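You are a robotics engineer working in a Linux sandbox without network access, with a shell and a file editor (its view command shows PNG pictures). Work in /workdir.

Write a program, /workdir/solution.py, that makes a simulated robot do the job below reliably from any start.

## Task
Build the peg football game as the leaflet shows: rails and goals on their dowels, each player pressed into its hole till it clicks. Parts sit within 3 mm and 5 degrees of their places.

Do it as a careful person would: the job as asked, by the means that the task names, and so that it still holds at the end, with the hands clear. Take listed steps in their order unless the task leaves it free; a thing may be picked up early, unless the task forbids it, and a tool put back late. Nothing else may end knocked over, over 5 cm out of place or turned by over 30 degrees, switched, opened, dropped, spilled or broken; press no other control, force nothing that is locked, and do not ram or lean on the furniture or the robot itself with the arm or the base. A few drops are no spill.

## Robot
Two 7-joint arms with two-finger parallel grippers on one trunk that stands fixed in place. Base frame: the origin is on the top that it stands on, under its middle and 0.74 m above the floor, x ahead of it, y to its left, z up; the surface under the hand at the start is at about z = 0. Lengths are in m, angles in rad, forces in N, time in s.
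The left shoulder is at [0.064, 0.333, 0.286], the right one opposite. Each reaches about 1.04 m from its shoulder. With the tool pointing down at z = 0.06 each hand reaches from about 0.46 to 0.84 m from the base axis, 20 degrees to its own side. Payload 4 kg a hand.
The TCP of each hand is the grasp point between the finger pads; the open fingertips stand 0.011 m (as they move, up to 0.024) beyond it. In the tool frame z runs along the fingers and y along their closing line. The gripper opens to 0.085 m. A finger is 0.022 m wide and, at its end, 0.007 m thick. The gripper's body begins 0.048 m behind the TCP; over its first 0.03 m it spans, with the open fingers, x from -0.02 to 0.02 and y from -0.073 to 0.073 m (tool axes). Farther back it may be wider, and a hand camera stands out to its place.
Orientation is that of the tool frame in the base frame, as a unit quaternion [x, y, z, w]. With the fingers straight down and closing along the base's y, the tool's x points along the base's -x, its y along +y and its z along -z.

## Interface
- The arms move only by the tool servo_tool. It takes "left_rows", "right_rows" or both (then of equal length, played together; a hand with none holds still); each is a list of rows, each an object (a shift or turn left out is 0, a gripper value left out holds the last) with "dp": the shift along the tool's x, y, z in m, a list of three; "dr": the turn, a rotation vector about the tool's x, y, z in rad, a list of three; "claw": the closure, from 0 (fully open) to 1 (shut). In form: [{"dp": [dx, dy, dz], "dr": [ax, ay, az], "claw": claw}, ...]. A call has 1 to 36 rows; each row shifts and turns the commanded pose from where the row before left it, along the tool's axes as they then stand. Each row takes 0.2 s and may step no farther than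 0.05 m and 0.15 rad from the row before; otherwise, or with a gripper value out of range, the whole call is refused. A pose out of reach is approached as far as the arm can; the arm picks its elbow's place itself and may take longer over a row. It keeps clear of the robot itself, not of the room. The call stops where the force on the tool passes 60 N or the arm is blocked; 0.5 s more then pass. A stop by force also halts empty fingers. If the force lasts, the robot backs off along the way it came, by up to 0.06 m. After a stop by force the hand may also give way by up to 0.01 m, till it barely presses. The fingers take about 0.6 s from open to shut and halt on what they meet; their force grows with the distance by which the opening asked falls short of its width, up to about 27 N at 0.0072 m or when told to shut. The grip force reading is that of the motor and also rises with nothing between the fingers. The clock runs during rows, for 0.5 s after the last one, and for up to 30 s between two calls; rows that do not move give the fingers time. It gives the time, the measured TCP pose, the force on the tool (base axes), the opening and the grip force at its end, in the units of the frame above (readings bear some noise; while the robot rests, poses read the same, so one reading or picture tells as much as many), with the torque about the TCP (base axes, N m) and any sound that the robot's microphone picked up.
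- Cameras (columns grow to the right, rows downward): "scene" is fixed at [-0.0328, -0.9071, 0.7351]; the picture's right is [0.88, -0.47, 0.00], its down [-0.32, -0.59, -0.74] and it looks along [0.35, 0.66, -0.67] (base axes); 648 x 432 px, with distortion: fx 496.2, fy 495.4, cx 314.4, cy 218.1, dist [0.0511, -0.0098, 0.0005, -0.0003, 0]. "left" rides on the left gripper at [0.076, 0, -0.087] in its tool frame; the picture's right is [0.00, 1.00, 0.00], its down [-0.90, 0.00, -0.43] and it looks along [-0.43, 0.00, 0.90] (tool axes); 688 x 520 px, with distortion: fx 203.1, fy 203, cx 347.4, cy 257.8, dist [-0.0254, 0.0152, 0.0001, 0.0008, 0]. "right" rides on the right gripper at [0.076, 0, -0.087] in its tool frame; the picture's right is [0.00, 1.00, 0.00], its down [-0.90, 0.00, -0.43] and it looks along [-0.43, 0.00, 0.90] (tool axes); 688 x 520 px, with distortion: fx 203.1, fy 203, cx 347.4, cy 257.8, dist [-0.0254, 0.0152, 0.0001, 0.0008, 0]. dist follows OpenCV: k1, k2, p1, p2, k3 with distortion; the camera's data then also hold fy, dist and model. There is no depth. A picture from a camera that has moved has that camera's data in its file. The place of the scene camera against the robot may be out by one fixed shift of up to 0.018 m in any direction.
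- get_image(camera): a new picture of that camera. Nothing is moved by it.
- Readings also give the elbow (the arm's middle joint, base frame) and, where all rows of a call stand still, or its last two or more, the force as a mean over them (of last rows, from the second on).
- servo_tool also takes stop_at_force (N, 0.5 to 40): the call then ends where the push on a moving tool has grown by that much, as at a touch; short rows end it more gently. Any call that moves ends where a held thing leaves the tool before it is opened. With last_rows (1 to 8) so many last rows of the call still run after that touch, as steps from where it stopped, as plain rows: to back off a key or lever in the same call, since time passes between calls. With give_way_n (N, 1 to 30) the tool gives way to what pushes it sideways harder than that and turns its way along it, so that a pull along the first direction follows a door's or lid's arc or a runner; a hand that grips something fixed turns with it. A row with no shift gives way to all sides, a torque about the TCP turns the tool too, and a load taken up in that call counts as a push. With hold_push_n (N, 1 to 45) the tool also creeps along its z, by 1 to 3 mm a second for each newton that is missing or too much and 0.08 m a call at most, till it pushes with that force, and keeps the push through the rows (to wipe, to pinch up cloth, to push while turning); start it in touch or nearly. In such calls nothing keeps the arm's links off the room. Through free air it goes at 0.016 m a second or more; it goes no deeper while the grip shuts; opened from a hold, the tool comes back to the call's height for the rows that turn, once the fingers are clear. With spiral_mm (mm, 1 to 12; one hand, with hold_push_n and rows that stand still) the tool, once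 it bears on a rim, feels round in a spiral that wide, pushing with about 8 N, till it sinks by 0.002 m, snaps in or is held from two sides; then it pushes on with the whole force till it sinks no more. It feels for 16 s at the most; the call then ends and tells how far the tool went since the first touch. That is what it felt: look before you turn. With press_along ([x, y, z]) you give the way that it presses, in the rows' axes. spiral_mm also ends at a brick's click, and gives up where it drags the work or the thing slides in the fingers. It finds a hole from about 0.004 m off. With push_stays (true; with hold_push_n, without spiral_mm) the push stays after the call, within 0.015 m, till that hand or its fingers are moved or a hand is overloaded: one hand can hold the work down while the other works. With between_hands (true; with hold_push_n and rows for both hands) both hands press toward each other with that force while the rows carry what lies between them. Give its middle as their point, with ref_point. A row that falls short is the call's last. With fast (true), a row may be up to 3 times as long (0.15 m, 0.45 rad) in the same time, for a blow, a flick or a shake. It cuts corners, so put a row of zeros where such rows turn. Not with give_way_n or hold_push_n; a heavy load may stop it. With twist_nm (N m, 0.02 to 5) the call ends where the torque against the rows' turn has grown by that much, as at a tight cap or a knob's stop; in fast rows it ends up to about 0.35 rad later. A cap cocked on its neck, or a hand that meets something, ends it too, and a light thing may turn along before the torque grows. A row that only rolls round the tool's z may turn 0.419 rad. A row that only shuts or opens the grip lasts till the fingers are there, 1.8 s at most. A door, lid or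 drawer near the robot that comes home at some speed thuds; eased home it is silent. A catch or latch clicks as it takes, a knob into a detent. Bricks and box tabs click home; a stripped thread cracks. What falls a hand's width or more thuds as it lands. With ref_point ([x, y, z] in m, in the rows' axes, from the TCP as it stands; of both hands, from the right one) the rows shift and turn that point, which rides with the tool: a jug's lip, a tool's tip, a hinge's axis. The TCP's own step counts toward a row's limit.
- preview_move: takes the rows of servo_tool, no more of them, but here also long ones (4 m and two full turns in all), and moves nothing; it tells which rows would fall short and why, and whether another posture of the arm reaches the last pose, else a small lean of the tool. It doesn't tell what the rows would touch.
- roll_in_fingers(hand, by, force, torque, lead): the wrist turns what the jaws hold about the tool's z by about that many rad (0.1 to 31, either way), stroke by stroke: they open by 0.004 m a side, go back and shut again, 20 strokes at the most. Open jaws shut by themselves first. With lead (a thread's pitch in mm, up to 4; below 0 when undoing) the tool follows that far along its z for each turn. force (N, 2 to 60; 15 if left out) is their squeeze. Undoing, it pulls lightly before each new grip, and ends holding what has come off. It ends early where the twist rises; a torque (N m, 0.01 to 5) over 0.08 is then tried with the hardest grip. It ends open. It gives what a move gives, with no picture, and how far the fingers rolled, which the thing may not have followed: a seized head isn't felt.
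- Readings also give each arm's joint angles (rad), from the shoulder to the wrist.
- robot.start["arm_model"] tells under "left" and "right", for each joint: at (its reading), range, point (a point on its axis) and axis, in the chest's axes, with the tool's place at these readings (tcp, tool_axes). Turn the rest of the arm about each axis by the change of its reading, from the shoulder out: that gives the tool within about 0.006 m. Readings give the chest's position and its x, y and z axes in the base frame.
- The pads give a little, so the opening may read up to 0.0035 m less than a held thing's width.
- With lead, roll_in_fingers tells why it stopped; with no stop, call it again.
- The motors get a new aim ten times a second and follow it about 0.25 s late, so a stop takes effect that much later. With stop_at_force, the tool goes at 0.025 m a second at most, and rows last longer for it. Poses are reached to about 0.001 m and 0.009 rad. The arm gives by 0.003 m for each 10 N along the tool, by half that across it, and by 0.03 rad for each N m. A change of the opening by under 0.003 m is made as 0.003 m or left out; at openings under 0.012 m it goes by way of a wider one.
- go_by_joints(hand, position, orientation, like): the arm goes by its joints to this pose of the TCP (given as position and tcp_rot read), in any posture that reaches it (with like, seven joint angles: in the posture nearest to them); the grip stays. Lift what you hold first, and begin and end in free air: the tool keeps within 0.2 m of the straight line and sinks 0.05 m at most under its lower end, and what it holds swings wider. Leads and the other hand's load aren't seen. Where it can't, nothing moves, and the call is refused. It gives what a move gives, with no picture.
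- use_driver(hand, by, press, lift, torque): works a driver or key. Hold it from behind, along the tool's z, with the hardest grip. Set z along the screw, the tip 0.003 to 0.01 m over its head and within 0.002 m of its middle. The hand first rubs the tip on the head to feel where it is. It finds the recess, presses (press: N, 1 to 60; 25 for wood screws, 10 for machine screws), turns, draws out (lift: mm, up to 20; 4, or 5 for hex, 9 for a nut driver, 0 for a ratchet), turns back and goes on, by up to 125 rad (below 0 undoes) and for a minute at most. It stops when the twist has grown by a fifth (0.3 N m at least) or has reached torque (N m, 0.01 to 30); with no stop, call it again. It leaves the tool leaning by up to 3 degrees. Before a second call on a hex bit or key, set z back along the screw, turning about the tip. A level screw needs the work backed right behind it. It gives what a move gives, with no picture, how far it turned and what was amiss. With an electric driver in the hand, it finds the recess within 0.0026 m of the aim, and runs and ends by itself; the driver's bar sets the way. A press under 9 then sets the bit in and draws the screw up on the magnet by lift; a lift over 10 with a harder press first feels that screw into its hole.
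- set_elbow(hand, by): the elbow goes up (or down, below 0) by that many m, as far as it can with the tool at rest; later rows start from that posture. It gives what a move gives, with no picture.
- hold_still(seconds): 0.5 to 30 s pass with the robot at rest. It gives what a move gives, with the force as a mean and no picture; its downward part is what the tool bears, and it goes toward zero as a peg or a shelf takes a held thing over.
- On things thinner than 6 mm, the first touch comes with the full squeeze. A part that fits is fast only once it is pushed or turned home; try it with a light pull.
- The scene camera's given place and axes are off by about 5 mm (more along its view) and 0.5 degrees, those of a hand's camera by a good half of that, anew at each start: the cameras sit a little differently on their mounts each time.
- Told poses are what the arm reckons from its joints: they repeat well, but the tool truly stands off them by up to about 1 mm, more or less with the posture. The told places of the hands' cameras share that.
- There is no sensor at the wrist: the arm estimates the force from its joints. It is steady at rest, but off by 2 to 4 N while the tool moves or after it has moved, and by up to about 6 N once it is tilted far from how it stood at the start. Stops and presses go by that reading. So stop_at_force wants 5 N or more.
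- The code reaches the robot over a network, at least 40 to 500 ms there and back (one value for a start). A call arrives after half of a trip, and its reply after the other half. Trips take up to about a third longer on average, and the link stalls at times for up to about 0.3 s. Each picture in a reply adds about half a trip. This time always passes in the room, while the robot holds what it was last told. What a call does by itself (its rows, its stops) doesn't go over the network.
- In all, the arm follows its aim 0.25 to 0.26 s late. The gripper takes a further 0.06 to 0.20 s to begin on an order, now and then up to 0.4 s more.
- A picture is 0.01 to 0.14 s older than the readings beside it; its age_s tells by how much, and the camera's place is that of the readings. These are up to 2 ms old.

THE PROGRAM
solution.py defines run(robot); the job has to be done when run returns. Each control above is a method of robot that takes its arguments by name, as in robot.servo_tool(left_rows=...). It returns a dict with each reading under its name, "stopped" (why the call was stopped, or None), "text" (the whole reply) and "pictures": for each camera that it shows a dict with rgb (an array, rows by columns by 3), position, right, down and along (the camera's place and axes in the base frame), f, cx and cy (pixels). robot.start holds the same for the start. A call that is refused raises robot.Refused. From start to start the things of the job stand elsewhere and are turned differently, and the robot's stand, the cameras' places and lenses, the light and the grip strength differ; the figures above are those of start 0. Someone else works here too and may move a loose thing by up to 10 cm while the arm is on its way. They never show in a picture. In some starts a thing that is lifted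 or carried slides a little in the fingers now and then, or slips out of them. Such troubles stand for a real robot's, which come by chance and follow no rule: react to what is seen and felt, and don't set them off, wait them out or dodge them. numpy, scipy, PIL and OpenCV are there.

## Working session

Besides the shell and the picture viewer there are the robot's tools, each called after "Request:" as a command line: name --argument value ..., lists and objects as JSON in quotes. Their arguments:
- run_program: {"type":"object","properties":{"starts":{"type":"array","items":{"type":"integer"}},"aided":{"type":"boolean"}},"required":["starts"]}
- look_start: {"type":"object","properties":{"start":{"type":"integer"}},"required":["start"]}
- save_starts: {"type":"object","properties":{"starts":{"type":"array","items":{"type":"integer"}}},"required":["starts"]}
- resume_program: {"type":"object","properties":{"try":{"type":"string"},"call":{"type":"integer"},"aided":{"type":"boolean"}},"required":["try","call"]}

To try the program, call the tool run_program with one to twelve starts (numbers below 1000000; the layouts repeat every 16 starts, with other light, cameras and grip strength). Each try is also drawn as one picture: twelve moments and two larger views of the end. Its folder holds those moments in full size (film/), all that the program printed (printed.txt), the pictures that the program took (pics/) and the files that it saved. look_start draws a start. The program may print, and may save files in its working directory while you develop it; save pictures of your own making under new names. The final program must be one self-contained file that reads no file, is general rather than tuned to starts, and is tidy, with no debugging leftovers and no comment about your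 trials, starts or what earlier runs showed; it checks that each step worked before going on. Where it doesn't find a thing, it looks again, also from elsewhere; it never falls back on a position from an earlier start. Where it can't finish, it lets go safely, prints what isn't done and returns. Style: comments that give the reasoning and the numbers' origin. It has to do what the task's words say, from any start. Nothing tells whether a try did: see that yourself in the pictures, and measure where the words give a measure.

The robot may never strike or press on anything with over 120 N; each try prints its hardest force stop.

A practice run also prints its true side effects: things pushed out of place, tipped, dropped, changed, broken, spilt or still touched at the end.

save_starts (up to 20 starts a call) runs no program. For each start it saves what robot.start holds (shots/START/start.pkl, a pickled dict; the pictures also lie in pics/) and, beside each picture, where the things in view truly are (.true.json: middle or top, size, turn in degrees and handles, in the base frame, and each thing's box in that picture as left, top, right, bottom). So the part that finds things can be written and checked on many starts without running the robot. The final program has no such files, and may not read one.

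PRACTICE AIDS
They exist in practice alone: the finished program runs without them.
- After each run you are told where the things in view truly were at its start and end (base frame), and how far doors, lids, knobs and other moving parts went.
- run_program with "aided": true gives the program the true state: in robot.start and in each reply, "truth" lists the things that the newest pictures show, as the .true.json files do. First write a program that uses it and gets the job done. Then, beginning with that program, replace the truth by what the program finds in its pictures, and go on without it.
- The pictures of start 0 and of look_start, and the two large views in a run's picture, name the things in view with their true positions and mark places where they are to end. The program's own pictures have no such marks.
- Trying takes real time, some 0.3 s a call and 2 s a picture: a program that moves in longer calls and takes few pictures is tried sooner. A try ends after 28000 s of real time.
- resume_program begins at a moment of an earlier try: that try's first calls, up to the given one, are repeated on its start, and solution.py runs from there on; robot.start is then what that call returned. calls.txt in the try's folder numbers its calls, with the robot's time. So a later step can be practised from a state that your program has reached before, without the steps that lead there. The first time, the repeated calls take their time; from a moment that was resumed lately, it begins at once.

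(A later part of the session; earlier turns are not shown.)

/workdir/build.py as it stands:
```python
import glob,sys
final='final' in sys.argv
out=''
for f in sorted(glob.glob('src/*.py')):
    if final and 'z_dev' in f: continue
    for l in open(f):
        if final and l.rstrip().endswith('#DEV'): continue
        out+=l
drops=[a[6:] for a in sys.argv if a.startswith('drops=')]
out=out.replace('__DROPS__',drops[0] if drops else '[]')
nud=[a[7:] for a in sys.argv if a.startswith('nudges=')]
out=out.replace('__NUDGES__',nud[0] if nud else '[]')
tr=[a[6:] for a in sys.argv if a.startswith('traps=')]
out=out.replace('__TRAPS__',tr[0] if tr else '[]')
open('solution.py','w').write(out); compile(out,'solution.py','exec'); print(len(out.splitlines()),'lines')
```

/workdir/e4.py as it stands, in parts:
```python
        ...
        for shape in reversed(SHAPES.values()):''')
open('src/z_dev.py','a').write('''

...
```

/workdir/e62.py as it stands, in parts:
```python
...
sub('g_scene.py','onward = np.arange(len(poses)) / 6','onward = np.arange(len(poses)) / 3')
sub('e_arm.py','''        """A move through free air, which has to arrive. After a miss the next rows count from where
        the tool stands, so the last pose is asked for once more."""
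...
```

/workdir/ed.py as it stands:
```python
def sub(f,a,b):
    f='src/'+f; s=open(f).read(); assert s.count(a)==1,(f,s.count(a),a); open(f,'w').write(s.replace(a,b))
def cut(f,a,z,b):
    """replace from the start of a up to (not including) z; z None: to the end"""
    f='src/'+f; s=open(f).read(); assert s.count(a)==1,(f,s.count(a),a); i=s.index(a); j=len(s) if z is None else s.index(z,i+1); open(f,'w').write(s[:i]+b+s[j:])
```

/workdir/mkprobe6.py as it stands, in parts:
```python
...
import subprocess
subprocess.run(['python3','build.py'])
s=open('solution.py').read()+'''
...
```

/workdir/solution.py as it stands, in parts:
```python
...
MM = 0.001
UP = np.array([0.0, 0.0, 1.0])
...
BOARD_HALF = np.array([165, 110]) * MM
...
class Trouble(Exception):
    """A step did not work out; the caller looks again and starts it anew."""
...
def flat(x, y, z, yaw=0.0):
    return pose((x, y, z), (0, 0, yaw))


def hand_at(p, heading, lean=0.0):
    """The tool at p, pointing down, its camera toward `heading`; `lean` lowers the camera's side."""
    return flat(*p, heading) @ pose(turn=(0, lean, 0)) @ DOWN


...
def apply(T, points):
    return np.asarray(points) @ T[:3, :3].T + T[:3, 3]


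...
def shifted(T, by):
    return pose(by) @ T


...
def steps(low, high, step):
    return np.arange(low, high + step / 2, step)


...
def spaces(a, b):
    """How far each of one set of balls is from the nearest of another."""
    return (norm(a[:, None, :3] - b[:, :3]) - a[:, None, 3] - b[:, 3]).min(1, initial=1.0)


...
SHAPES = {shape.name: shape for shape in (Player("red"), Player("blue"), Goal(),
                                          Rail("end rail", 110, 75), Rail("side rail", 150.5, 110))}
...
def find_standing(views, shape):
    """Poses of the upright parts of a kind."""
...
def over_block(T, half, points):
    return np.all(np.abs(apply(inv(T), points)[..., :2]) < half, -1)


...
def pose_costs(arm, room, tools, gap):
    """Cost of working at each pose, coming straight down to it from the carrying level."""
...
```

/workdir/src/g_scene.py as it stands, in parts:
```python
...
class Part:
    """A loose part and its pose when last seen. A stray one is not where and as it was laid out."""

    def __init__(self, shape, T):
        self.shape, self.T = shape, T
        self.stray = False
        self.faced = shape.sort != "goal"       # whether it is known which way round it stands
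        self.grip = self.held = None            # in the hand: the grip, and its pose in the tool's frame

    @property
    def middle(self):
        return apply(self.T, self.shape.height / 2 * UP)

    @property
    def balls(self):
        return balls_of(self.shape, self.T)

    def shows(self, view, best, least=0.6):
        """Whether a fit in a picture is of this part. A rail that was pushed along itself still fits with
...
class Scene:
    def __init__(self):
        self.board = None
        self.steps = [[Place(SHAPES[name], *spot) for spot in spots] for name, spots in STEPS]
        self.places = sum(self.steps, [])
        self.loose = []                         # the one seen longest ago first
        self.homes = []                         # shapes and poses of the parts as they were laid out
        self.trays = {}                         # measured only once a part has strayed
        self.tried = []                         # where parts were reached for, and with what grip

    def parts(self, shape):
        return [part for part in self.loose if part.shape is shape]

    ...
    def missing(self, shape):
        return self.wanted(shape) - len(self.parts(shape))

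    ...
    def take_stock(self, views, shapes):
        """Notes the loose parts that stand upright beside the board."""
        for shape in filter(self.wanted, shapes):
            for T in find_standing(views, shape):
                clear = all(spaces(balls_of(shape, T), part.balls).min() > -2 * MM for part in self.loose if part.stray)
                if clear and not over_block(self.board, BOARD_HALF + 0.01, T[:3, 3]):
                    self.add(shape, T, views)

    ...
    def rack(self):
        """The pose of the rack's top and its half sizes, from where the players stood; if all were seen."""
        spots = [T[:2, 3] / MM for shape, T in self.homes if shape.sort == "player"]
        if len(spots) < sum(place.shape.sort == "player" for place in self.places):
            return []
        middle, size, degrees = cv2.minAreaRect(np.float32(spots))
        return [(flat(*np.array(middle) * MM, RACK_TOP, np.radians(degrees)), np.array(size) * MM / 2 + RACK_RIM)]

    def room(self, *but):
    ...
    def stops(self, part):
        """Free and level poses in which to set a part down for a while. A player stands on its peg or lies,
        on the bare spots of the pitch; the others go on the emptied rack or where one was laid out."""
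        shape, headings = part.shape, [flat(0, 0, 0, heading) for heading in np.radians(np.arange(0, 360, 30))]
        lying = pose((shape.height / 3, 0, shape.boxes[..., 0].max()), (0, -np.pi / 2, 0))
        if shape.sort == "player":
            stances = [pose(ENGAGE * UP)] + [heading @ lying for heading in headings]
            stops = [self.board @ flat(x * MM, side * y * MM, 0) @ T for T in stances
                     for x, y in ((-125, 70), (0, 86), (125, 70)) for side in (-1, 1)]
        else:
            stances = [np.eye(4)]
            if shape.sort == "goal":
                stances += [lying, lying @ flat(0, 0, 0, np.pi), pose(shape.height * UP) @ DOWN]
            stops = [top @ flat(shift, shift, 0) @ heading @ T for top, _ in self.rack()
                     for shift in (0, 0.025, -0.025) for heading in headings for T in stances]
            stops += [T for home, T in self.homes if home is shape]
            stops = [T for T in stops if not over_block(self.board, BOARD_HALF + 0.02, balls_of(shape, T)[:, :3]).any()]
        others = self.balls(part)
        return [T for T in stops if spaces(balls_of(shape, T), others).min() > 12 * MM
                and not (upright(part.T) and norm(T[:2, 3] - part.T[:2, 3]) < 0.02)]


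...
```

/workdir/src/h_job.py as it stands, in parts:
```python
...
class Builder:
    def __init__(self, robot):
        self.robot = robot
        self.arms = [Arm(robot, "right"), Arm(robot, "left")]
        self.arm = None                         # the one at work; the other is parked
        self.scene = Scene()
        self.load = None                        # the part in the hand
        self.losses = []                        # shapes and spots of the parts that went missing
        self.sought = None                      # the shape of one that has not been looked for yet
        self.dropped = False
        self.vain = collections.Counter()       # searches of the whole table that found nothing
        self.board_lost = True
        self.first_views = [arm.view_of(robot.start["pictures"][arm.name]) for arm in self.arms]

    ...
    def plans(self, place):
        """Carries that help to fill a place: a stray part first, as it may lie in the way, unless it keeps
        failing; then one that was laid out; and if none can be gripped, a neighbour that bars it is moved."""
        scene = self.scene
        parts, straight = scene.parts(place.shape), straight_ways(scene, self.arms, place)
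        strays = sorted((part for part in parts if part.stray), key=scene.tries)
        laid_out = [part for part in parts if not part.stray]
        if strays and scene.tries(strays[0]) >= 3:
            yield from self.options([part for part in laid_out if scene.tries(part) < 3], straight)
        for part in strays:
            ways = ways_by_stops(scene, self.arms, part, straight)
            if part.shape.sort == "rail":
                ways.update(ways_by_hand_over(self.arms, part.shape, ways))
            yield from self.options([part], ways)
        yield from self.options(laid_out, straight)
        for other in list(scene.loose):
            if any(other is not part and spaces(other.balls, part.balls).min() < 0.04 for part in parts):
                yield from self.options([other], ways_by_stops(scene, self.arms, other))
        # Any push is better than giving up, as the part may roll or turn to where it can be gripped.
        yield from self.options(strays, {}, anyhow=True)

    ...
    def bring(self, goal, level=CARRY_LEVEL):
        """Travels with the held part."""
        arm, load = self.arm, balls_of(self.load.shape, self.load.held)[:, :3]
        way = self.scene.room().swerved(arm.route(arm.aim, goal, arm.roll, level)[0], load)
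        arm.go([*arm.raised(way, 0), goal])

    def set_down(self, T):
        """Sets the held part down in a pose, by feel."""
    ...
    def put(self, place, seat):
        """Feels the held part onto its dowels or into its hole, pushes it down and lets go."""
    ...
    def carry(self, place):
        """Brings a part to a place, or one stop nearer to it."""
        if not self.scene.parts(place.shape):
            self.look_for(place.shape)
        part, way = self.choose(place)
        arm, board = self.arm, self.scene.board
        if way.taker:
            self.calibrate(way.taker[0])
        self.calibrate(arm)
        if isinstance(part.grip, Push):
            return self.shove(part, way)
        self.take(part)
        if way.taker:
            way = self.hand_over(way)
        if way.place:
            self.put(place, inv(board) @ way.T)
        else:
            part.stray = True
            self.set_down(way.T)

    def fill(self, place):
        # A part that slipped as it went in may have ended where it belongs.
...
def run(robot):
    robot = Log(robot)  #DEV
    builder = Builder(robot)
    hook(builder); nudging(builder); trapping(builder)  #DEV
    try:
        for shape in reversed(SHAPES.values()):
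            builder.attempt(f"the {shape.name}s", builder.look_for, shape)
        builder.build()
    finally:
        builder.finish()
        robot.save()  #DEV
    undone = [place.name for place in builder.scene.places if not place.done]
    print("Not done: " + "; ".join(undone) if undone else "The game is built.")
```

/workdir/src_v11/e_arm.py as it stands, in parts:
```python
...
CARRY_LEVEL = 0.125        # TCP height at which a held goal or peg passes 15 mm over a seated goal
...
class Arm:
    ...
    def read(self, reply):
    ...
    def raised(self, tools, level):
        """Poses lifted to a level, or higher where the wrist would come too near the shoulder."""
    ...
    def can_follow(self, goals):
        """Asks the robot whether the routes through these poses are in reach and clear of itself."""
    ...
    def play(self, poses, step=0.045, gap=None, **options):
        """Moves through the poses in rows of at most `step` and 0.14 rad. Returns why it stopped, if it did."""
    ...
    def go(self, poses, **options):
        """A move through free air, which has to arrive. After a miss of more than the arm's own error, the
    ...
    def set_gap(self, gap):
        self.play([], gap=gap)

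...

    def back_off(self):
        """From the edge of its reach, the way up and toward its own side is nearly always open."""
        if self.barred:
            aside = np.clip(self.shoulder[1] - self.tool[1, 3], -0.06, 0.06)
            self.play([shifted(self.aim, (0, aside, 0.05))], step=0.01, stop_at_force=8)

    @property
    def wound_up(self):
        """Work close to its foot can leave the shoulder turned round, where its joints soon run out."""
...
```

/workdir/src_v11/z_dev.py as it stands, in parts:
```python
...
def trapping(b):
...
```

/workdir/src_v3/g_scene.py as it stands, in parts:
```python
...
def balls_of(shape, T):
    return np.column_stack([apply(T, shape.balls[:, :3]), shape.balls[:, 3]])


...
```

```bash
cd /workdir && sed -n 1,235p src/d_find.py
```

```text
# ------------------------------------------------------------------------------------------------
# Finding things anywhere in a picture
# ------------------------------------------------------------------------------------------------
def fit_board(view, guess):
    """The board's pose near a guess, or None. Lines of both directions have to agree, as a board
    that slid along its lines would still fit those. Parts may hide two thirds of them; behind the
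    fingers that hold a goal, as few as six points of one direction stay in sight."""
    found = fit([view], PITCH, guess, (0.01, 0.01, 0.003, 0, 0, 0.05))
    points, along = apply(found.T, PITCH.points), PITCH.along @ found.T[:3, :3].T
    good, uv, n = find_lines(view, points, along, 2 * MM)
    seen = view.sees(points)
    good &= np.abs(dot(view.project(points) - uv, n)) < 0.9
    for axis in (0, 1):
        these = seen & (np.abs(PITCH.along[:, axis]) > 0.7)
        if good[these].sum() < max(np.clip(0.7 * these.sum(), 4, 10), 0.3 * these.sum()):
            return None
    return found.T


def find_board(view, level):
    """Slides a pattern of the green pitch and its red and blue boxes over a plan of the picture."""
    cell = 4 * MM
    _, _, stats, middles = cv2.connectedComponentsWithStats((view.colour("green") > 0.5).astype(np.uint8))
    for i in 1 + np.argsort(-stats[1:, cv2.CC_STAT_AREA])[:3]:
        points, uv, seen = view.plan(view.on_level(middles[i], level), 0.4, cell, level)
        plan = np.dstack([view.sample(view.colour(c), uv) * seen for c in ("green", "red", "blue")])
        x, y = np.meshgrid(np.arange(-54, 55) * cell, np.arange(-54, 55) * cell)
        best = []
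        for yaw in np.radians(np.arange(0, 360, 3)):
            u, v = x * np.cos(yaw) + y * np.sin(yaw), y * np.cos(yaw) - x * np.sin(yaw)
            box = (np.abs(u) > BOX_FRONT) & (np.abs(u) < PITCH_HALF[0]) & (np.abs(v) < BOX_HALF)
            green = (np.abs(u) < BOARD_HALF[0]) & (np.abs(v) < BOARD_HALF[1]) & ~box
            pattern = np.dstack([2.0 * green - 1, 2.0 * (box & (u < 0)), 2.0 * (box & (u > 0))])
            _, score, _, (c, r) = cv2.minMaxLoc(cv2.matchTemplate(plan, pattern.astype(np.float32), cv2.TM_CCORR))
            best.append((score, yaw, r + 54, c + 54))
        for _, yaw, r, c in sorted(best, reverse=True)[:3]:
            board = fit_board(view, flat(*points[r, c], yaw))
            if board is not None:
                return fit_board(view, board)
    return None


def find_tray(views, colour):
    """The pose of a tray's floor and its half sizes, or None unless the whole tray is in sight. On the
    level of its rim all pictures agree on its outline. What lies in it cuts it into pieces."""
    plans = [view.plan(views[0].eye, 0.5, 2 * MM, TRAY_RIM) for view in views]
    fits = np.min([np.where(seen, view.sample(view.colour(colour), uv), np.inf)
                   for view, (_, uv, seen) in zip(views, plans)], 0)
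    pieces = cv2.morphologyEx(np.uint8((fits > 0.5) & (fits <= 1)), cv2.MORPH_OPEN, np.ones((3, 3)))
    count, labels = cv2.connectedComponents(cv2.dilate(pieces, np.ones((21, 21))))
    if count < 2:
        return None
    tray = (labels == np.bincount(labels[pieces > 0]).argmax()) & (pieces > 0)
    middle, size, degrees = cv2.minAreaRect(np.float32(plans[0][0][tray][:, :2] / MM))
    note("tray", colour, np.round(middle), np.round(size), round(degrees, 1))  #DEV
    if np.abs(np.sort(size) - TRAYS[colour]).max() > 12:
        return None
    return flat(*np.array(middle) * MM, TRAY_FLOOR, np.radians(degrees)), np.array(size) * MM / 2 + MM


def find_strips(view, z, size, colour, ends=True, count=8):
    """Poses of level rectangles of this size and colour at height z, the long side along x. Their
    sides, and their ends if asked, have to show as steps in a plan of the picture."""
    cell = 2 * MM
    points, uv, seen = view.plan(view.eye, 0.8 * view.eye[2] + size[0] / 2, cell, z)
    picture = np.log(view.sample(view.rgb, uv) + 25)
    layers = np.dstack([picture, view.sample(view.colour(colour), uv) * seen]).astype(np.float32)
    n = len(layers)
    length, width = (int(round(s / cell)) for s in size)
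    hits = []
    for yaw in np.arange(0, np.pi, min(0.1, 2.5 * cell / size[0])):
        M = cv2.getRotationMatrix2D(((n - 1) / 2, (n - 1) / 2), np.degrees(yaw), 1)
        turned = cv2.warpAffine(layers, M, (n, n))
        score = cv2.blur(turned[..., 3], (length, max(1, width - 2))) ** 2
        for axis, span, apart in ((0, (length, 1), width), (1, (1, width - 2), length))[:1 + ends]:
            step = np.roll(turned[..., :3], 1, axis) - np.roll(turned[..., :3], -1, axis)
            step = cv2.blur(ramp(np.sqrt(cv2.transform(step * step, np.ones((1, 3)))), 0.05, 0.45), span)
            score *= np.sqrt(np.maximum(np.roll(step, apart // 2, axis) * np.roll(step, apart // 2 - apart, axis), 0))
        rows, cols = np.nonzero((score == cv2.dilate(score, np.ones((7, 15)))) & (score > 0.08))
        back = cv2.invertAffineTransform(M)
        hits += [(score[r, c], points[0, 0, :2] + cell * (back @ (c, r, 1)), yaw) for r, c in zip(rows, cols)]
    kept = []
    for _, p, yaw in sorted(hits, key=lambda hit: -hit[0]):
        if len(kept) < count and all(norm(p - T[:2, 3]) > 5 * MM for T in kept):
            kept.append(flat(*p, z, yaw))
    return kept


def has_holes(view, shape, T, if_hidden=False):
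    """Whether the holes in sight are darker than the face around them."""
    ratios = []
    for hole in shape.holes:
        points = apply(T, np.vstack([hole, arc(hole, 5.3 * MM, np.arange(8) * np.pi / 4)[0]]))
        if view.sees(points)[0]:
            brightness = view.sample(view.rgb, view.project(points)).sum(-1)
            ratios.append(brightness[0] / (np.median(brightness[1:]) + 1))
    return max(ratios) < 0.75 if ratios else if_hidden


def facing(view, T):
    """A goal's pose with its x toward the net, or None if neither broad side is in sight. The back
    is one white face, with steps under 0.1 in log colour; on the open side the posts stand out
    against the inside by 0.35 and more."""
    eye = apply(inv(T), view.eye)
    side = np.sign(eye[0])
    points = apply(T, np.array([[(11 * side, y, z) for z in range(8, 33, 3)] for y in (-30.3, -24, 30.3, 24)]) * MM)
    if abs(eye[0]) - 11 * MM < 0.2 * norm(eye) or not view.sees(points).all():
        return None
    colours = np.log(view.sample(view.rgb, view.project(points)) + 8)
    plain = np.median(norm(colours[::2] - colours[1::2]), axis=1).min() < 0.2
    note("facing", np.median(norm(colours[::2] - colours[1::2]), axis=1), side, round(norm(eye), 2)) if 0.1 < np.median(norm(colours[::2] - colours[1::2]), axis=1).min() < 0.35 else None  #DEV
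    return T if plain == (side > 0) else T @ flat(0, 0, 0, np.pi)


def resting(shape, T, shift, rise, tilt=0.0):
    """The spread of the pose of a part at rest. It may have turned by as much as its ends have shifted."""
    return shift, shift, rise, tilt, tilt, 0 if shape.sort == "player" and upright(T) else shift / shape.lever


def seek_near(view, shape, T):
    """A part within 8 mm of a pose, resting as it did."""
    spread, axes = resting(shape, T, 2 * MM, 0), flat(*T[:3, 3], np.arctan2(T[1, 0], T[0, 0]))
    within, shifts = inv(axes) @ T, steps(-8, 8, 1) * MM
    poses = [axes @ flat(x, y, 0, turn) @ within for turn in np.unique(steps(-2, 2, 1) * spread[5])
             for x in shifts for y in shifts]
    return seek([view], shape, poses, spread)


def find_players(view, shape):
    """Players of a team that stand in the rack. A shirt covers 90 to 900 mm2, by the view's slant."""
    count, _, stats, middles = cv2.connectedComponentsWithStats((view.colour(shape.colour) > 0.5).astype(np.uint8))
    for i in range(1, count):
        p = view.on_level(middles[i], RACK_TOP + shape.shoulder)
        area = stats[i, cv2.CC_STAT_AREA] * ((p - view.eye) @ view.T[:3, 2] / view.focal[0]) ** 2
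        if 90 * MM ** 2 < area < 900 * MM ** 2 and norm(p - view.eye) < 0.5:
            yield seek_near(view, shape, flat(p[0], p[1], RACK_TOP))


def find_blocks(view, shape):
    """Goals or rails that stand upright on a tray or the table."""
    goal = shape.sort == "goal"
    size = shape.size[1::-1] if goal else shape.size[:2]
    for top in find_strips(view, TRAY_FLOOR + shape.height, size, shape.colour):
        best = fit([view], shape, top @ flat(0, 0, -shape.height, np.pi / 2 * goal), (0.004, 0.004, 0.002, 0, 0, 0.05))
        if goal or has_holes(view, shape, best.T):
            yield best


def sightings(view, shape):
    """What looks like an upright part of a kind, within 40 degrees of straight below the camera."""
    if shape not in view.maps:
        fits = (find_players if shape.sort == "player" else find_blocks)(view, shape)
        view.maps[shape] = [best.T for best in fits if best.share > 0.6 and best.count > 35
                            and norm((best.T[:3, 3] - view.eye)[:2]) < 0.8 * view.eye[2]]
    return view.maps[shape]


def borne_out(views, shape, T):
    """Whether two pictures show a part at a pose. A print on the leaflet fits in one at most, and
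    an end rail is told from a side rail by both of its holes."""
    good = [view for view in views for best in [fit([view], shape, T, np.zeros(6), (1.5,))]
            if best.share > 0.55 and best.count > 30]
    if shape.sort == "rail" and good:
        both_in_sight = np.any([view.sees(apply(T, shape.holes)) for view in good], 0).all()
        good = [view for view in good if both_in_sight and has_holes(view, shape, T)]
    return len(good) >= 2


def find_standing(views, shape):
    """Poses of the upright parts of a kind."""
    fits = [fit(views, shape, T, resting(shape, T, 3 * MM, 2 * MM)) for view in views for T in sightings(view, shape)]
    kept = []
    for best in sorted(fits, key=lambda f: -f.share):
        if all(norm(best.T[:2, 3] - T[:2, 3]) > shape.apart for T in kept) and borne_out(views, shape, best.T):
            kept.append(best.T)
    return kept


def likeness(views, shape, poses, reach=1.0):
    """For poses near each other, how well the pictures show a part's contour and colours, 0 to 1."""
    middle, scores = poses[len(poses) // 2], []
    for view in views:
        scores.append(edge_scores(view, shape, poses, reach))
        for colour, points in shape.patches(middle):
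            points = points[view.sees(apply(middle, points))]
            uv = view.project(apply_each(poses, points))
            fits = view.sample(view.colour(colour), uv).mean(1) if len(points) else 0
            scores[-1] = scores[-1] * np.sqrt(fits)
    return np.mean(scores, 0)


def poses_under(views, view, shape, strip, size, ways):
    """The likeliest poses of a part that shows a strip in one of the pictures, with their likeness.
    That picture leaves open how high the strip's ends lie, from 5 mm to the top of a seated goal."""
    levels = steps(5, 65, 5) * MM
    ends = view.project(apply(strip, [(-size[0] / 2, 0, 0), (size[0] / 2, 0, 0)]))
    a, b = (np.array([view.on_level(uv, z) for z in levels]) for uv in ends)
    i, j = np.nonzero(np.abs(levels[:, None] - levels) <= shape.slope + 1e-6)
    x = unit(b[j] - a[i])
    y = unit(np.cross(UP, x))
    frames = np.tile(np.eye(4), (len(i), 1, 1))
    frames[:, :3] = np.stack([x, y, np.cross(x, y), (a[i] + b[j]) / 2], -1)
    frames = np.concatenate([frames @ pose((0, k * max(size[1] / 7, 2 * MM), 0)) for k in range(-2, 3)])
    found = []
    for way in ways:
        scores = likeness(views, shape, frames @ way, 1.5 if shape.sort == "player" else 2.0)
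        found.append((scores.max(), frames[scores.argmax()] @ way))
    return sorted(found, key=lambda f: -f[0])[:2]


def find_fallen(views, shape, known):
    """The best fit of a part that lies in any way, above the table and not in the known things (balls); or None."""
    guesses, found, player = [], [], shape.sort == "player"
    for view, (size, colour, ways) in itertools.product(views, shape.marks):
        size = np.array(size) * MM
        for strip in find_strips(view, 0.03, size, colour, ends=player, count=24 if player else 8):
            guesses += poses_under(views, view, shape, strip, size, ways)

    def is_new(T):
        balls = balls_of(shape, T)
        return (balls[:, 2] - balls[:, 3]).min() > -10 * MM and np.median(spaces(balls, known)) > -2 * MM

    tilt = 0.1 if shape.sort == "goal" else 0.03
    for T in [T for _, T in sorted(guesses, key=lambda guess: -guess[0]) if is_new(T)][:10]:
        if shape.sort == "rail":
            # Its long edges fit anywhere along it; only then is it slid to where its ends are.
            T = fit(views, shape, T, (0.001, 0.003, 0.003, 0.15, tilt, tilt)).T
            near = np.array([T @ pose((x, 0, 0)) for x in steps(-70, 70, 1) * MM])
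        else:
            near = np.array([shifted(T, by) for by in itertools.product(steps(-4.5, 4.5, 1.5) * MM, repeat=3)])
        T = near[likeness(views, shape, near).argmax()]
        best = fit(views, shape, T, (0.003, 0.003, 0.003, 0.03 if player else 0.15, tilt, 0.1))
        like = likeness(views, shape, best.T[None])[0]
        if like > 0.55 and is_new(best.T):
            found.append((like * best.share, best))
```

```bash
cd /workdir && sed -n 1,62p src/a_head.py && grep -n "dropped" src/*.py
```

```text
"""Builds the peg football game: red players, blue players, goals, end rails, side rails.

Every part goes through the same cycle: find it with a hand camera, pick the hand and grip that
reach both the part and its place, measure part and board in one picture just over the place,
feel it in, press it home and look whether it sits. Lengths are in m, angles in rad, forces in N.
"""
import collections
import copy
import itertools

import cv2
import numpy as np
from scipy.optimize import least_squares
from scipy.spatial.transform import Rotation

MM = 0.001
UP = np.array([0.0, 0.0, 1.0])
DOWN = np.diag([1.0, -1.0, -1.0, 1.0])             # turns a frame so that its z points down

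# ------------------------------------------------------------------------------------------------
# The game. Sizes are measured on close pictures of the parts. The board's frame lies in the middle
# of its top, x toward the blue end.
# ------------------------------------------------------------------------------------------------
BOARD_HALF = np.array([165, 110]) * MM
BOARD_TOP = 22 * MM                                # over the table
TRAY_FLOOR, TRAY_RIM = 4 * MM, 14 * MM
TRAYS = {"orange": (208, 295), "teal": (220, 320)}         # their sizes in mm
RACK_TOP = 15 * MM                                 # the block in which the players stand
RACK_RIM = 17 * MM                                 # it reaches this far beyond the outer ones
PITCH_HALF = np.array([147.6, 92.7]) * MM          # middles of the white lines
BOX_FRONT, BOX_HALF, CIRCLE = 88 * MM, 49.2 * MM, 27.3 * MM
ENGAGE = 10 * MM                                   # length of a player's peg and of a dowel

# The leaflet's steps 2 to 6 in their order, places as in its view from above: part, x and y in mm,
# turn. A goal's own x points to its net, which faces away from the pitch.
STEPS = [
    ("red player", [(-105, 0, 0), (-65, 55, 0), (-45, 0, 0), (-65, -55, 0), (20, -55, 0), (65, 55, 0)]),
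    ("blue player", [(105, 0, 0), (65, -55, 0), (45, 0, 0), (20, 55, 0), (-20, 55, 0), (-20, -55, 0)]),
    ("goal", [(-137.5, 0, np.pi), (137.5, 0, 0)]),
    ("end rail", [(-158, 0, np.pi / 2), (158, 0, np.pi / 2)]),
    ("side rail", [(0, -103, 0), (0, 103, 0)]),
]

# ------------------------------------------------------------------------------------------------
# The hand (from the robot's data sheet; the fingertips' reach from touching the board)
# ------------------------------------------------------------------------------------------------
FULL_GAP = 85.2 * MM
FINGER_HALF = 11 * MM


def tip_reach(gap):
    """How far the fingertips stand beyond the TCP: the linkage draws them back as they open."""
    return np.interp(gap / MM, [0, 15, 32, 50, 65, 76, 85], [22.8, 22.8, 22.0, 20.1, 17.1, 14.0, 10.0]) * MM


def hand_boxes(gap, stroke=0.0):
    """The hand as boxes (low and high corner, tool axes): the body, and each finger's pad with its
    `stroke` inward, backing and linkage. Their sizes are read off their outline in the hand's picture."""
    g, tip = gap / 2, tip_reach(gap)
    boxes = [((-0.022, -0.075, -0.08), (0.022, 0.075, -0.046))]
    for inner, outer, half, back, front in ((-0.0004 - stroke, 0.009, 0.0118, -0.02, tip + 0.0007),
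                                            (0.003, 0.017, 0.012, -0.02, tip - 0.01),
src/g_scene.py:201:        # The stand is behind the board and the trays; what was dropped later tells nothing of it.
src/h_job.py:20:        self.dropped = False
src/h_job.py:130:            if len(views) > 1 and not self.dropped:
src/h_job.py:568:            self.load, self.dropped = None, True
```

```bash
cd /workdir && cat > e64.py <<'EOF'
from ed import *
cut('e_arm.py','    def back_off(self):','    @property\n    def wound_up','''    def back_off(self):
        """From the edge of its reach it goes toward its own side and up, or ahead if the other arm is above it."""
        aside = np.clip(self.shoulder[1] - self.tool[1, 3], -0.06, 0.06)
        for way in ((0, aside, 0.05), (0.06, aside, 0)):
            if self.barred:
                self.play([shifted(self.aim, way)], step=0.01, stop_at_force=8)

''')
sub('h_job.py','''        self.dropped = False
''','')
sub('h_job.py','not self.dropped:','not scene.dropped:')
sub('h_job.py','self.load, self.dropped = None, True','self.load, self.scene.dropped = None, True')
sub('g_scene.py','''        self.tried = []                         # where parts were reached for, and with what grip
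''','''        self.tried = []                         # where parts were reached for, and with what grip
        self.dropped = False                    # whether a part has fallen out of the hand
''')
sub('g_scene.py','''        """Notes the loose parts that stand upright beside the board."""
        for shape in filter(self.wanted, shapes):
            for T in find_standing(views, shape):
                clear = all(spaces(balls_of(shape, T), part.balls).min() > -2 * MM for part in self.loose if part.stray)
                if clear and not over_block(self.board, BOARD_HALF + 0.01, T[:3, 3]):
''','''        """Notes the loose parts that stand upright beside the board. After a fall, what seems
        to be a player standing outside the rack is a lying one, half hidden."""
        for shape in filter(self.wanted, shapes):
            bounds = self.rack() if self.dropped and shape.sort == "player" else []
            for T in find_standing(views, shape):
                clear = all(spaces(balls_of(shape, T), part.balls).min() > -2 * MM for part in self.loose if part.stray)
                within = all(over_block(*block, T[:3, 3]) for block in bounds)
                if clear and within and not over_block(self.board, BOARD_HALF + 0.01, T[:3, 3]):
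''')
sub('g_scene.py','''        """Free and level poses in which to set a part down for a while. A player stands on its peg or lies,
        on the bare spots of the pitch; the others go on the emptied rack or where one was laid out."""''',
'''        """Free and level poses in which to set a part down for a while. A player stands on its peg or lies, on the
        bare spots of the pitch; the others go on the emptied rack or where one was laid out, a goal also on a touchline."""''')
sub('g_scene.py','''balls_of(shape, T)[:, :3]).any()]
        others''','''balls_of(shape, T)[:, :3]).any()]
            if shape.sort == "goal":
                stops += [self.board @ flat(0, y * MM, 0, turn) for y in (-95, 95) for turn in (-np.pi / 2, np.pi / 2)]
        others''')
sub('h_job.py','''            if any(other is not part and spaces(other.balls, part.balls).min() < 0.04 for part in parts):
''','''            # A player that is nowhere to be seen may have rolled into a goal.
            hides = not parts and other.shape.sort == "goal" and not other.stray
            if hides or any(other is not part and spaces(other.balls, part.balls).min() < 0.04 for part in parts):
''')
sub('h_job.py','''            part.stray = True
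            self.set_down(way.T)
''','''            part.stray = True
            self.vain.clear()
            self.set_down(way.T)
''')
sub('h_job.py','# searches of the whole table that found nothing','# searches that found nothing, since a part was last moved aside')
# dev hook: drop the first red player at a goal's mouth, build only the reds, blues and goals
s=open('src/z_dev.py').read()
s+='''

MOUTH = __MOUTH__


def mouthing(b):
    if not MOUTH: return
    rng = np.random.default_rng(3 + int(abs(b.robot.start['pictures']['scene']['f']) * 1000) % 100000)
    sc = b.scene; put = b.put; left = [3]

    def dropping(place, seat):
        if place.shape.name != 'red player' or not left[0] or sc.missing(place.shape) > 1 or place is sc.places[0]: return put(place, seat)
        left[0] -= 1; arm, part = b.arm, b.load; room = sc.room(); goals = [g for g in sc.parts(SHAPES['goal']) if not g.stray]
        if len(goals) < 2: return put(place, seat)
        for n in range(3000):
            g = goals[rng.integers(2)]
            p = apply(g.T, (-rng.uniform(20, 30) * MM, rng.uniform(-15, 15) * MM, 0))
            tool = hand_at((0, 0, 0), rng.uniform(-3.14, 3.14), rng.choice([-0.45, 0.45]))
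            tool = shifted(tool, p + 0.05 * UP - apply(tool @ part.held, 0 * UP))
            if (tool @ part.held)[:3, 2] @ g.T[:3, 0] < 0.2: continue
            if pose_costs(arm, room, [tool], 0.03)[0] < 5 and arm.can_follow([tool]): break
        else: return put(place, seat)
        b.bring(arm.raised(tool, CARRY_LEVEL)); arm.go([tool]); arm.set_gap(0.03)
        arm.go([arm.raised(arm.aim, 0.125)]); arm.set_gap(0)
        raise Trouble("PRACTICE DROP")
    b.put = dropping
    del sc.steps[3:]
'''
open('src/z_dev.py','w').write(s)
sub('h_job.py','trapping(builder)  #DEV','trapping(builder); mouthing(builder)  #DEV')
s=open('build.py').read().replace("open('solution.py'","out=out.replace('__MOUTH__',str('mouth' in sys.argv))\nopen('solution.py'",1); open('build.py','w').write(s)
EOF
python3 e64.py && python3 build.py final && awk 'length>120{print FILENAME": "FNR": "length": "$0}' solution.py; python3 build.py mouth
```

```text
2261 lines
solution.py: 1433: 124:         bare spots of the pitch; the others go on the emptied rack or where one was laid out, a goal also on a touchline."""
2488 lines
```

```bash
cd /workdir && python3 - <<'EOF'
from ed import *
sub('g_scene.py','''        """Free and level poses in which to set a part down for a while. A player stands on its peg or lies, on the
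        bare spots of the pitch; the others go on the emptied rack or where one was laid out, a goal also on a touchline."""''',
'''        """Free and level poses in which to set a part down for a while. A player stands on its peg or lies,
        on the bare spots of the pitch. The others go on the emptied rack or where one was laid out, and a
        goal also in the middle of a touchline."""''')
EOF
python3 build.py mouth
```

```text
2489 lines
```

Request:
run_program --starts '[0,5,7,10,11,12]' --aided true

```text
start 0: the program ran to its end; ended at 1165 s after 750 calls; force stops 0; side effects: none; picture: runs/037_start0/film.png
truly, at the start (base frame, m): football board middle [0.323, -0.206, 0.016], turned 98.0 degrees; long side rail middle [0.33, 0.182, 0.014], turned 0.0 degrees; short end rail middle [0.33, 0.085, 0.014], turned 0.0 degrees; goal middle [0.377, -0.51, 0.024], turned 0.0 degrees; long side rail middle [0.33, 0.134, 0.014], turned 0.0 degrees; short end rail middle [0.33, 0.033, 0.014], turned 0.0 degrees; goal middle [0.437, -0.51, 0.024], turned 0.0 degrees; red player middle [0.315, -0.588, 0.026], turned -90.0 degrees; red player middle [0.26, -0.588, 0.026], turned -90.0 degrees; red player middle [0.205, -0.536, 0.026], turned -90.0 degrees; red player middle [0.315, -0.536, 0.026], turned -90.0 degrees; red player middle [0.205, -0.432, 0.026], turned -90.0 degrees; red player middle [0.205, -0.484, 0.026], turned -90.0 degrees; blue player middle [0.26, -0.432, 0.026], turned -90.0 degrees; blue player middle [0.26, -0.536, 0.026], turned -90.0 degrees; blue player middle [0.315, -0.484, 0.026], turned -90.0 degrees
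truly, at the end (base frame, m): football board middle [0.323, -0.206, 0.016], turned 98.0 degrees; long side rail middle [0.33, 0.182, 0.014], turned 0.0 degrees; short end rail middle [0.33, 0.085, 0.014], turned 0.0 degrees; goal middle [0.343, -0.342, 0.041], turned -82.0 degrees; long side rail middle [0.33, 0.134, 0.014], turned 0.0 degrees; short end rail middle [0.33, 0.033, 0.014], turned 0.0 degrees; goal middle [0.304, -0.07, 0.041], turned 98.0 degrees; red player middle [0.338, -0.31, 0.034], turned -17.0 degrees; red player middle [0.259, -0.15, 0.032], turned -17.0 degrees; red player middle [0.375, -0.178, 0.034], turned 161.0 degrees; red player middle [0.387, -0.262, 0.033], turned -173.0 degrees; red player middle [0.33, -0.251, 0.033], turned -37.0 degrees; red player middle [0.278, -0.278, 0.033], turned -37.0 degrees; blue player middle [0.381, -0.217, 0.033], turned 174.0 degrees; blue player middle [0.368, -0.134, 0.034], turned -38.0 degrees; blue player middle [0.308, -0.102, 0.033], turned -23.0 degrees
[67] the red player at (-65, 55) mm on the board: PRACTICE DROP
[93] the red player at (-65, 55) mm on the board: PRACTICE DROP
[137] the red player at (-65, 55) mm on the board: PRACTICE DROP
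[239] the red player at (-65, -55) mm on the board: the red player had to be pushed to where it can be gripped
[282] the red player at (20, -55) mm on the board: the red player had to be pushed to where it can be gripped
[299] the red player at (20, -55) mm on the board: the red player had to be pushed to where it can be gripped
[397] the red player at (65, 55) mm on the board: the red player had to be pushed to where it can be gripped
[412] the red player at (65, 55) mm on the board: the red player has too little room for this grip
[425] the red player at (65, 55) mm on the board: the red player is not between the fingers
[443] the red player at (65, 55) mm on the board: the red player had to be pushed to where it can be gripped
[460] the red player at (65, 55) mm on the board: the red player had to be pushed to where it can be gripped
[750] Not done: the end rail at (-158, 0) mm on the board; the end rail at (158, 0) mm on the board; the side rail at (0, -103) mm on the board; the side rail at (0, 103) mm on

start 5: the program ran to its end; ended at 2102 s after 1282 calls; force stops 1, the hardest at 73 N; side effects: none; picture: runs/037_start5/film.png
truly, at the start (base frame, m): football board middle [0.295, -0.162, 0.016], turned -176.0 degrees; long side rail middle [0.325, 0.18, 0.014], turned -2.0 degrees; short end rail middle [0.322, 0.083, 0.014], turned -2.0 degrees; goal middle [0.377, -0.497, 0.024], turned -1.0 degrees; long side rail middle [0.323, 0.132, 0.014], turned -2.0 degrees; short end rail middle [0.32, 0.031, 0.014], turned -2.0 degrees; goal middle [0.437, -0.497, 0.024], turned -1.0 degrees; red player middle [0.314, -0.574, 0.026], turned -91.0 degrees; red player middle [0.259, -0.574, 0.026], turned -91.0 degrees; red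 player middle [0.205, -0.521, 0.026], turned -91.0 degrees; red player middle [0.315, -0.522, 0.026], turned -91.0 degrees; red player middle [0.206, -0.417, 0.026], turned -91.0 degrees; red player middle [0.205, -0.469, 0.026], turned -91.0 degrees; blue player middle [0.261, -0.418, 0.026], turned -91.0 degrees; blue player middle [0.26, -0.522, 0.026], turned -91.0 degrees; blue player middle [0.315, -0.47, 0.026], turned -91.0 degrees
truly, at the end (base frame, m): football board middle [0.295, -0.161, 0.016], turned -176.0 degrees; long side rail middle [0.325, 0.18, 0.014], turned -2.0 degrees; short end rail middle [0.322, 0.083, 0.014], turned -2.0 degrees; goal middle [0.157, -0.17, 0.041], turned -176.0 degrees; long side rail middle [0.323, 0.132, 0.014], turned -2.0 degrees; short end rail middle [0.32, 0.031, 0.014], turned -2.0 degrees; goal middle [0.432, -0.153, 0.041], turned 4.0 degrees; red player middle [0.4, -0.155, 0.033], turned -12.0 degrees; red player middle [0.34, -0.159, 0.033], turned 142.0 degrees; red player middle [0.271, -0.108, 0.034], turned 18.0 degrees; red player middle [0.356, -0.102, 0.033], turned -26.0 degrees; red player middle [0.363, -0.212, 0.033], turned 172.0 degrees; red player middle [0.233, -0.22, 0.033], turned -11.0 degrees; blue player middle [0.312, -0.105, 0.033], turned -101.0 degrees; blue player middle [0.25, -0.164, 0.033], turned -12.0 degrees; blue player middle [0.227, -0.11, 0.033], turned -10.0 degrees
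[82] the red player at (-65, 55) mm on the board: PRACTICE DROP
[100] the red player at (-65, 55) mm on the board: the red player had to be pushed to where it can be gripped
[135] the red player at (-65, 55) mm on the board: the red player had to be pushed to where it can be gripped
[170] the red player at (-65, 55) mm on the board: the red player had to be pushed to where it can be gripped
[195] the red player at (-65, 55) mm on the board: PRACTICE DROP
[266] the red player at (-65, 55) mm on the board: the red player has too little room for this grip
[270] the red player at (-65, 55) mm on the board: the red player has too little room for this grip
[278] the red player at (-65, 55) mm on the board: the red player had to be pushed to where it can be gripped
[373] the red player at (-65, 55) mm on the board: the red player had to be pushed to where it can be gripped
[437] the red player at (-65, 55) mm on the board: the red player had to be pushed to where it can be gripped
[463] the red player at (-45, 0) mm on the board: the right hand was stopped: stopped in row 1 (right hand): the force on the tool passed its limit at 73 N (the readings are fr
[471] the red player at (-45, 0) mm on the board: the red player had to be pushed to where it can be gripped
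[846] the red player at (-65, 55) mm on the board: the red player had to be pushed to where it can be gripped
[907] the red player at (-65, 55) mm on the board: PRACTICE DROP
[930] the red player at (-65, 55) mm on the board: the red player is not between the fingers
[969] the red player at (-65, 55) mm on the board: the red player had to be pushed to where it can be gripped
[1282] Not done: the end rail at (-158, 0) mm on the board; the end rail at (158, 0) mm on the board; the side rail at (0, -103) mm on the board; the side rail at (0, 103) mm on

start 7: the program ran to its end; ended at 901 s after 566 calls; force stops 0; side effects: none; picture: runs/037_start7/film.png
truly, at the start (base frame, m): football board middle [0.287, -0.199, 0.016], turned 77.0 degrees; long side rail middle [0.33, 0.182, 0.014], turned 0.0 degrees; short end rail middle [0.33, 0.085, 0.014], turned 0.0 degrees; goal middle [0.377, -0.51, 0.024], turned 0.0 degrees; long side rail middle [0.33, 0.134, 0.014], turned 0.0 degrees; short end rail middle [0.33, 0.033, 0.014], turned 0.0 degrees; goal middle [0.437, -0.51, 0.024], turned 0.0 degrees; red player middle [0.315, -0.588, 0.026], turned -90.0 degrees; red player middle [0.26, -0.588, 0.026], turned -90.0 degrees; red player middle [0.205, -0.536, 0.026], turned -90.0 degrees; red player middle [0.315, -0.536, 0.026], turned -90.0 degrees; red player middle [0.205, -0.432, 0.026], turned -90.0 degrees; red player middle [0.205, -0.484, 0.026], turned -90.0 degrees; blue player middle [0.26, -0.432, 0.026], turned -90.0 degrees; blue player middle [0.26, -0.536, 0.026], turned -90.0 degrees; blue player middle [0.315, -0.484, 0.026], turned -90.0 degrees
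truly, at the end (base frame, m): football board middle [0.286, -0.199, 0.016], turned 77.0 degrees; long side rail middle [0.33, 0.182, 0.014], turned 0.0 degrees; short end rail middle [0.33, 0.085, 0.014], turned 0.0 degrees; goal middle [0.255, -0.334, 0.041], turned -103.0 degrees; long side rail middle [0.33, 0.134, 0.014], turned 0.0 degrees; short end rail middle [0.33, 0.033, 0.014], turned 0.0 degrees; goal middle [0.318, -0.065, 0.041], turned 77.0 degrees; red player middle [0.263, -0.301, 0.033], turned -43.0 degrees; red player middle [0.325, -0.275, 0.033], turned -14.0 degrees; red player middle [0.276, -0.243, 0.033], turned -15.0 degrees; red player middle [0.218, -0.25, 0.033], turned -47.0 degrees; red player middle [0.345, -0.192, 0.033], turned -28.0 degrees; red player middle [0.248, -0.123, 0.033], turned -137.0 degrees; blue player middle [0.237, -0.167, 0.034], turned -14.0 degrees; blue player middle [0.297, -0.155, 0.033], turned -14.0 degrees; blue player middle [0.31, -0.096, 0.034], turned -12.0 degrees
[68] the red player at (-65, 55) mm on the board: PRACTICE DROP
[105] the red player at (-65, 55) mm on the board: PRACTICE DROP
[566] Not done: the end rail at (-158, 0) mm on the board; the end rail at (158, 0) mm on the board; the side rail at (0, -103) mm on the board; the side rail at (0, 103) mm on

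start 10: the program ran to its end; ended at 1079 s after 725 calls; force stops 0; side effects: none; picture: runs/037_start10/film.png
truly, at the start (base frame, m): football board middle [0.256, 0.038, 0.016], turned -2.0 degrees; long side rail middle [0.305, 0.47, 0.014], turned -4.0 degrees; short end rail middle [0.298, 0.373, 0.014], turned -4.0 degrees; goal middle [0.377, -0.21, 0.024], turned 0.0 degrees; long side rail middle [0.301, 0.422, 0.014], turned -4.0 degrees; short end rail middle [0.294, 0.321, 0.014], turned -4.0 degrees; goal middle [0.437, -0.21, 0.024], turned 0.0 degrees; red player middle [0.315, -0.288, 0.026], turned -90.0 degrees; red player middle [0.26, -0.288, 0.026], turned -90.0 degrees; red player middle [0.205, -0.236, 0.026], turned -90.0 degrees; red player middle [0.315, -0.236, 0.026], turned -90.0 degrees; red player middle [0.205, -0.132, 0.026], turned -90.0 degrees; red player middle [0.205, -0.184, 0.026], turned -90.0 degrees; blue player middle [0.26, -0.132, 0.026], turned -90.0 degrees; blue player middle [0.26, -0.236, 0.026], turned -90.0 degrees; blue player middle [0.315, -0.184, 0.026], turned -90.0 degrees
truly, at the end (base frame, m): football board middle [0.256, 0.038, 0.016], turned -2.0 degrees; long side rail middle [0.305, 0.47, 0.014], turned -4.0 degrees; short end rail middle [0.298, 0.373, 0.014], turned -4.0 degrees; goal middle [0.118, 0.044, 0.041], turned 178.0 degrees; long side rail middle [0.301, 0.422, 0.014], turned -4.0 degrees; short end rail middle [0.294, 0.321, 0.014], turned -4.0 degrees; goal middle [0.393, 0.034, 0.041], turned -2.0 degrees; red player middle [0.273, -0.017, 0.033], turned -75.0 degrees; red player middle [0.189, -0.014, 0.033], turned -77.0 degrees; red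 player middle [0.193, 0.096, 0.033], turned -119.0 degrees; red player middle [0.151, 0.042, 0.033], turned -32.0 degrees; red player middle [0.211, 0.04, 0.034], turned -140.0 degrees; red player middle [0.323, 0.091, 0.033], turned -28.0 degrees; blue player middle [0.238, 0.094, 0.033], turned -60.0 degrees; blue player middle [0.301, 0.037, 0.033], turned -61.0 degrees; blue player middle [0.318, -0.019, 0.033], turned -78.0 degrees
[78] the red player at (-65, 55) mm on the board: PRACTICE DROP
[105] the red player at (-65, 55) mm on the board: the red player had to be pushed to where it can be gripped
[118] the red player at (-65, 55) mm on the board: the red player has too little room for this grip
[127] the red player at (-65, 55) mm on the board: the red player had to be pushed to where it can be gripped
[172] the red player at (-65, 55) mm on the board: PRACTICE DROP
[234] the red player at (-65, 55) mm on the board: PRACTICE DROP
[252] the red player at (-65, 55) mm on the board: the red player had to be pushed to where it can be gripped
[267] the red player at (-45, 0) mm on the board: the red player has too little room for this grip
[275] the red player at (-45, 0) mm on the board: the red player had to be pushed to where it can be gripped
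[288] the red player at (-45, 0) mm on the board: the red player has too little room for this grip
[297] the red player at (-45, 0) mm on the board: the red player had to be pushed to where it can be gripped
[725] Not done: the end rail at (-158, 0) mm on the board; the end rail at (158, 0) mm on the board; the side rail at (0, -103) mm on the board; the side rail at (0, 103) mm on

start 11: the program ran to its end; ended at 1725 s after 972 calls; force stops 0; side effects: none; picture: runs/037_start11/film.png
truly, at the start (base frame, m): football board middle [0.261, 0.076, 0.016], turned -179.0 degrees; long side rail middle [0.296, 0.488, 0.014], turned 0.0 degrees; short end rail middle [0.296, 0.392, 0.014], turned 0.0 degrees; goal middle [0.377, -0.21, 0.024], turned 0.0 degrees; long side rail middle [0.296, 0.44, 0.014], turned 0.0 degrees; short end rail middle [0.296, 0.339, 0.014], turned 0.0 degrees; goal middle [0.437, -0.21, 0.024], turned 0.0 degrees; red player middle [0.315, -0.288, 0.026], turned -90.0 degrees; red player middle [0.26, -0.288, 0.026], turned -90.0 degrees; red player middle [0.205, -0.236, 0.026], turned -90.0 degrees; red player middle [0.315, -0.236, 0.026], turned -90.0 degrees; red player middle [0.205, -0.132, 0.026], turned -90.0 degrees; red player middle [0.205, -0.184, 0.026], turned -90.0 degrees; blue player middle [0.26, -0.132, 0.026], turned -90.0 degrees; blue player middle [0.26, -0.236, 0.026], turned -90.0 degrees; blue player middle [0.315, -0.184, 0.026], turned -90.0 degrees
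truly, at the end (base frame, m): football board middle [0.261, 0.076, 0.016], turned -179.0 degrees; long side rail middle [0.296, 0.488, 0.014], turned 0.0 degrees; short end rail middle [0.296, 0.392, 0.014], turned 0.0 degrees; goal middle [0.374, -0.152, 0.024], turned 6.0 degrees; long side rail middle [0.296, 0.44, 0.014], turned 0.0 degrees; short end rail middle [0.296, 0.339, 0.014], turned 0.0 degrees; goal middle [0.261, 0.172, 0.041], turned -89.0 degrees; red player middle [0.348, -0.154, 0.011], turned 122.0 degrees; red player middle [0.307, 0.078, 0.034], turned -99.0 degrees; red player middle [0.358, -0.133, 0.011], turned -84.0 degrees; red player middle [0.366, 0.078, 0.032], turned -56.0 degrees; red player middle [0.324, 0.133, 0.033], turned 176.0 degrees; red player middle [0.327, 0.023, 0.034], turned -119.0 degrees; blue player middle [0.246, -0.103, 0.026], turned -82.0 degrees; blue player middle [0.26, -0.205, 0.026], turned -82.0 degrees; blue player middle [0.307, -0.146, 0.026], turned -82.0 degrees
en
[970] the red player at (65, 55) mm on the board: no such part is to be seen
[970] the red player at (65, 55) mm on the board: no such part is to be seen
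[970] the red player at (65, 55) mm on the board: no such part is to be seen
[970] the red player at (65, 55) mm on the board: no such part is to be seen
[970] the red player at (65, 55) mm on the board: no such part is to be seen
[970] the red player at (65, 55) mm on the board: no such part is to be seen
[970] the red player at (65, 55) mm on the board: no such part is to be seen
[970] the red player at (65, 55) mm on the board: no such part is to be seen
[970] the red player at (65, 55) mm on the board: no such part is to be seen
[970] the red player at (65, 55) mm on the board: no such part is to be seen
[970] the red player at (20, -55) mm on the board: no such part is to be seen
[970] the red player at (20, -55) mm on the board: no such part is to be seen
[970] the red player at (20, -55) mm on the board: no such part is to be seen
[970] the red player at (20, -55) mm on the board: no such part is to be seen
[970] the red player at (20, -55) mm on the board: no such part is to be seen
[970] the red player at (20, -55) mm on the board: no such part is to be seen
[970] the red player at (20, -55) mm on the board: no such part is to be seen
[970] the red player at (20, -55) mm on the board: no such part is to be seen
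[970] the red player at (20, -55) mm on the board: no such part is to be seen
[970] the red player at (20, -55) mm on the board: no such part is to be seen
[970] the red player at (65, 55) mm on the board: no such part is to be seen
[970] the red player at (65, 55) mm on the board: no such part is to be seen
[970] the red player at (65, 55) mm on the board: no such part is to be seen
[970] the red player at (65, 55) mm on the board: no such part is to be seen
[970] the red player at (65, 55) mm on the board: no such part is to be seen
[970] the red player at (65, 55) mm on the board: no such part is to be seen
[970] the red player at (65, 55) mm on the board: no such part is to be seen
[970] the red player at (65, 55) mm on the board: no such part is to be seen
[970] the red player at (65, 55) mm on the board: no such part is to be seen
[970] the red player at (65, 55) mm on the board: no such part is to be seen
[972] Not done: the red player at (20, -55) mm on the board; the red player at (65, 55) mm on the board; the blue player at (105, 0) mm on the board; the blue player at (65, -5

start 12: the program ran to its end; ended at 1757 s after 1090 calls; force stops 0; side effects: none; picture: runs/037_start12/film.png
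truly, at the start (base frame, m): football board middle [0.333, -0.191, 0.016], turned -85.0 degrees; long side rail middle [0.33, 0.182, 0.014], turned 0.0 degrees; short end rail middle [0.33, 0.085, 0.014], turned 0.0 degrees; goal middle [0.377, -0.51, 0.024], turned 0.0 degrees; long side rail middle [0.33, 0.134, 0.014], turned 0.0 degrees; short end rail middle [0.33, 0.033, 0.014], turned 0.0 degrees; goal middle [0.437, -0.51, 0.024], turned 0.0 degrees; red player middle [0.315, -0.588, 0.026], turned -90.0 degrees; red player middle [0.26, -0.588, 0.026], turned -90.0 degrees; red player middle [0.205, -0.536, 0.026], turned -90.0 degrees; red player middle [0.315, -0.536, 0.026], turned -90.0 degrees; red player middle [0.205, -0.432, 0.026], turned -90.0 degrees; red player middle [0.205, -0.484, 0.026], turned -90.0 degrees; blue player middle [0.26, -0.432, 0.026], turned -90.0 degrees; blue player middle [0.26, -0.536, 0.026], turned -90.0 degrees; blue player middle [0.315, -0.484, 0.026], turned -90.0 degrees
truly, at the end (base frame, m): football board middle [0.333, -0.191, 0.016], turned -85.0 degrees; long side rail middle [0.33, 0.182, 0.014], turned 0.0 degrees; short end rail middle [0.33, 0.085, 0.014], turned 0.0 degrees; goal middle [0.344, -0.329, 0.041], turned -85.0 degrees; long side rail middle [0.33, 0.134, 0.014], turned 0.0 degrees; short end rail middle [0.33, 0.033, 0.014], turned 0.0 degrees; goal middle [0.322, -0.054, 0.041], turned 95.0 degrees; red player middle [0.324, -0.086, 0.033], turned 5.0 degrees; red player middle [0.329, -0.146, 0.033], turned 22.0 degrees; red player middle [0.273, -0.131, 0.033], turned 17.0 degrees; red player middle [0.393, -0.251, 0.033], turned 167.0 degrees; red player middle [0.382, -0.122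, 0.033], turned 5.0 degrees; red player middle [0.279, -0.215, 0.034], turned -10.0 degrees; blue player middle [0.277, -0.175, 0.033], turned -7.0 degrees; blue player middle [0.283, -0.26, 0.033], turned -40.0 degrees; blue player middle [0.341, -0.296, 0.033], turned -53.0 degrees
[76] the red player at (-65, 55) mm on the board: PRACTICE DROP
[139] the red player at (-65, 55) mm on the board: PRACTICE DROP
[158] the red player at (-65, 55) mm on the board: the red player cannot be reached: the fingers met something
[220] the red player at (-65, 55) mm on the board: PRACTICE DROP
[592] the red player at (65, 55) mm on the board: the goal faces the other way
[1090] Not done: the end rail at (-158, 0) mm on the board; the end rail at (158, 0) mm on the board; the side rail at (0, -103) mm on the board; the side rail at (0, 103) mm on
```

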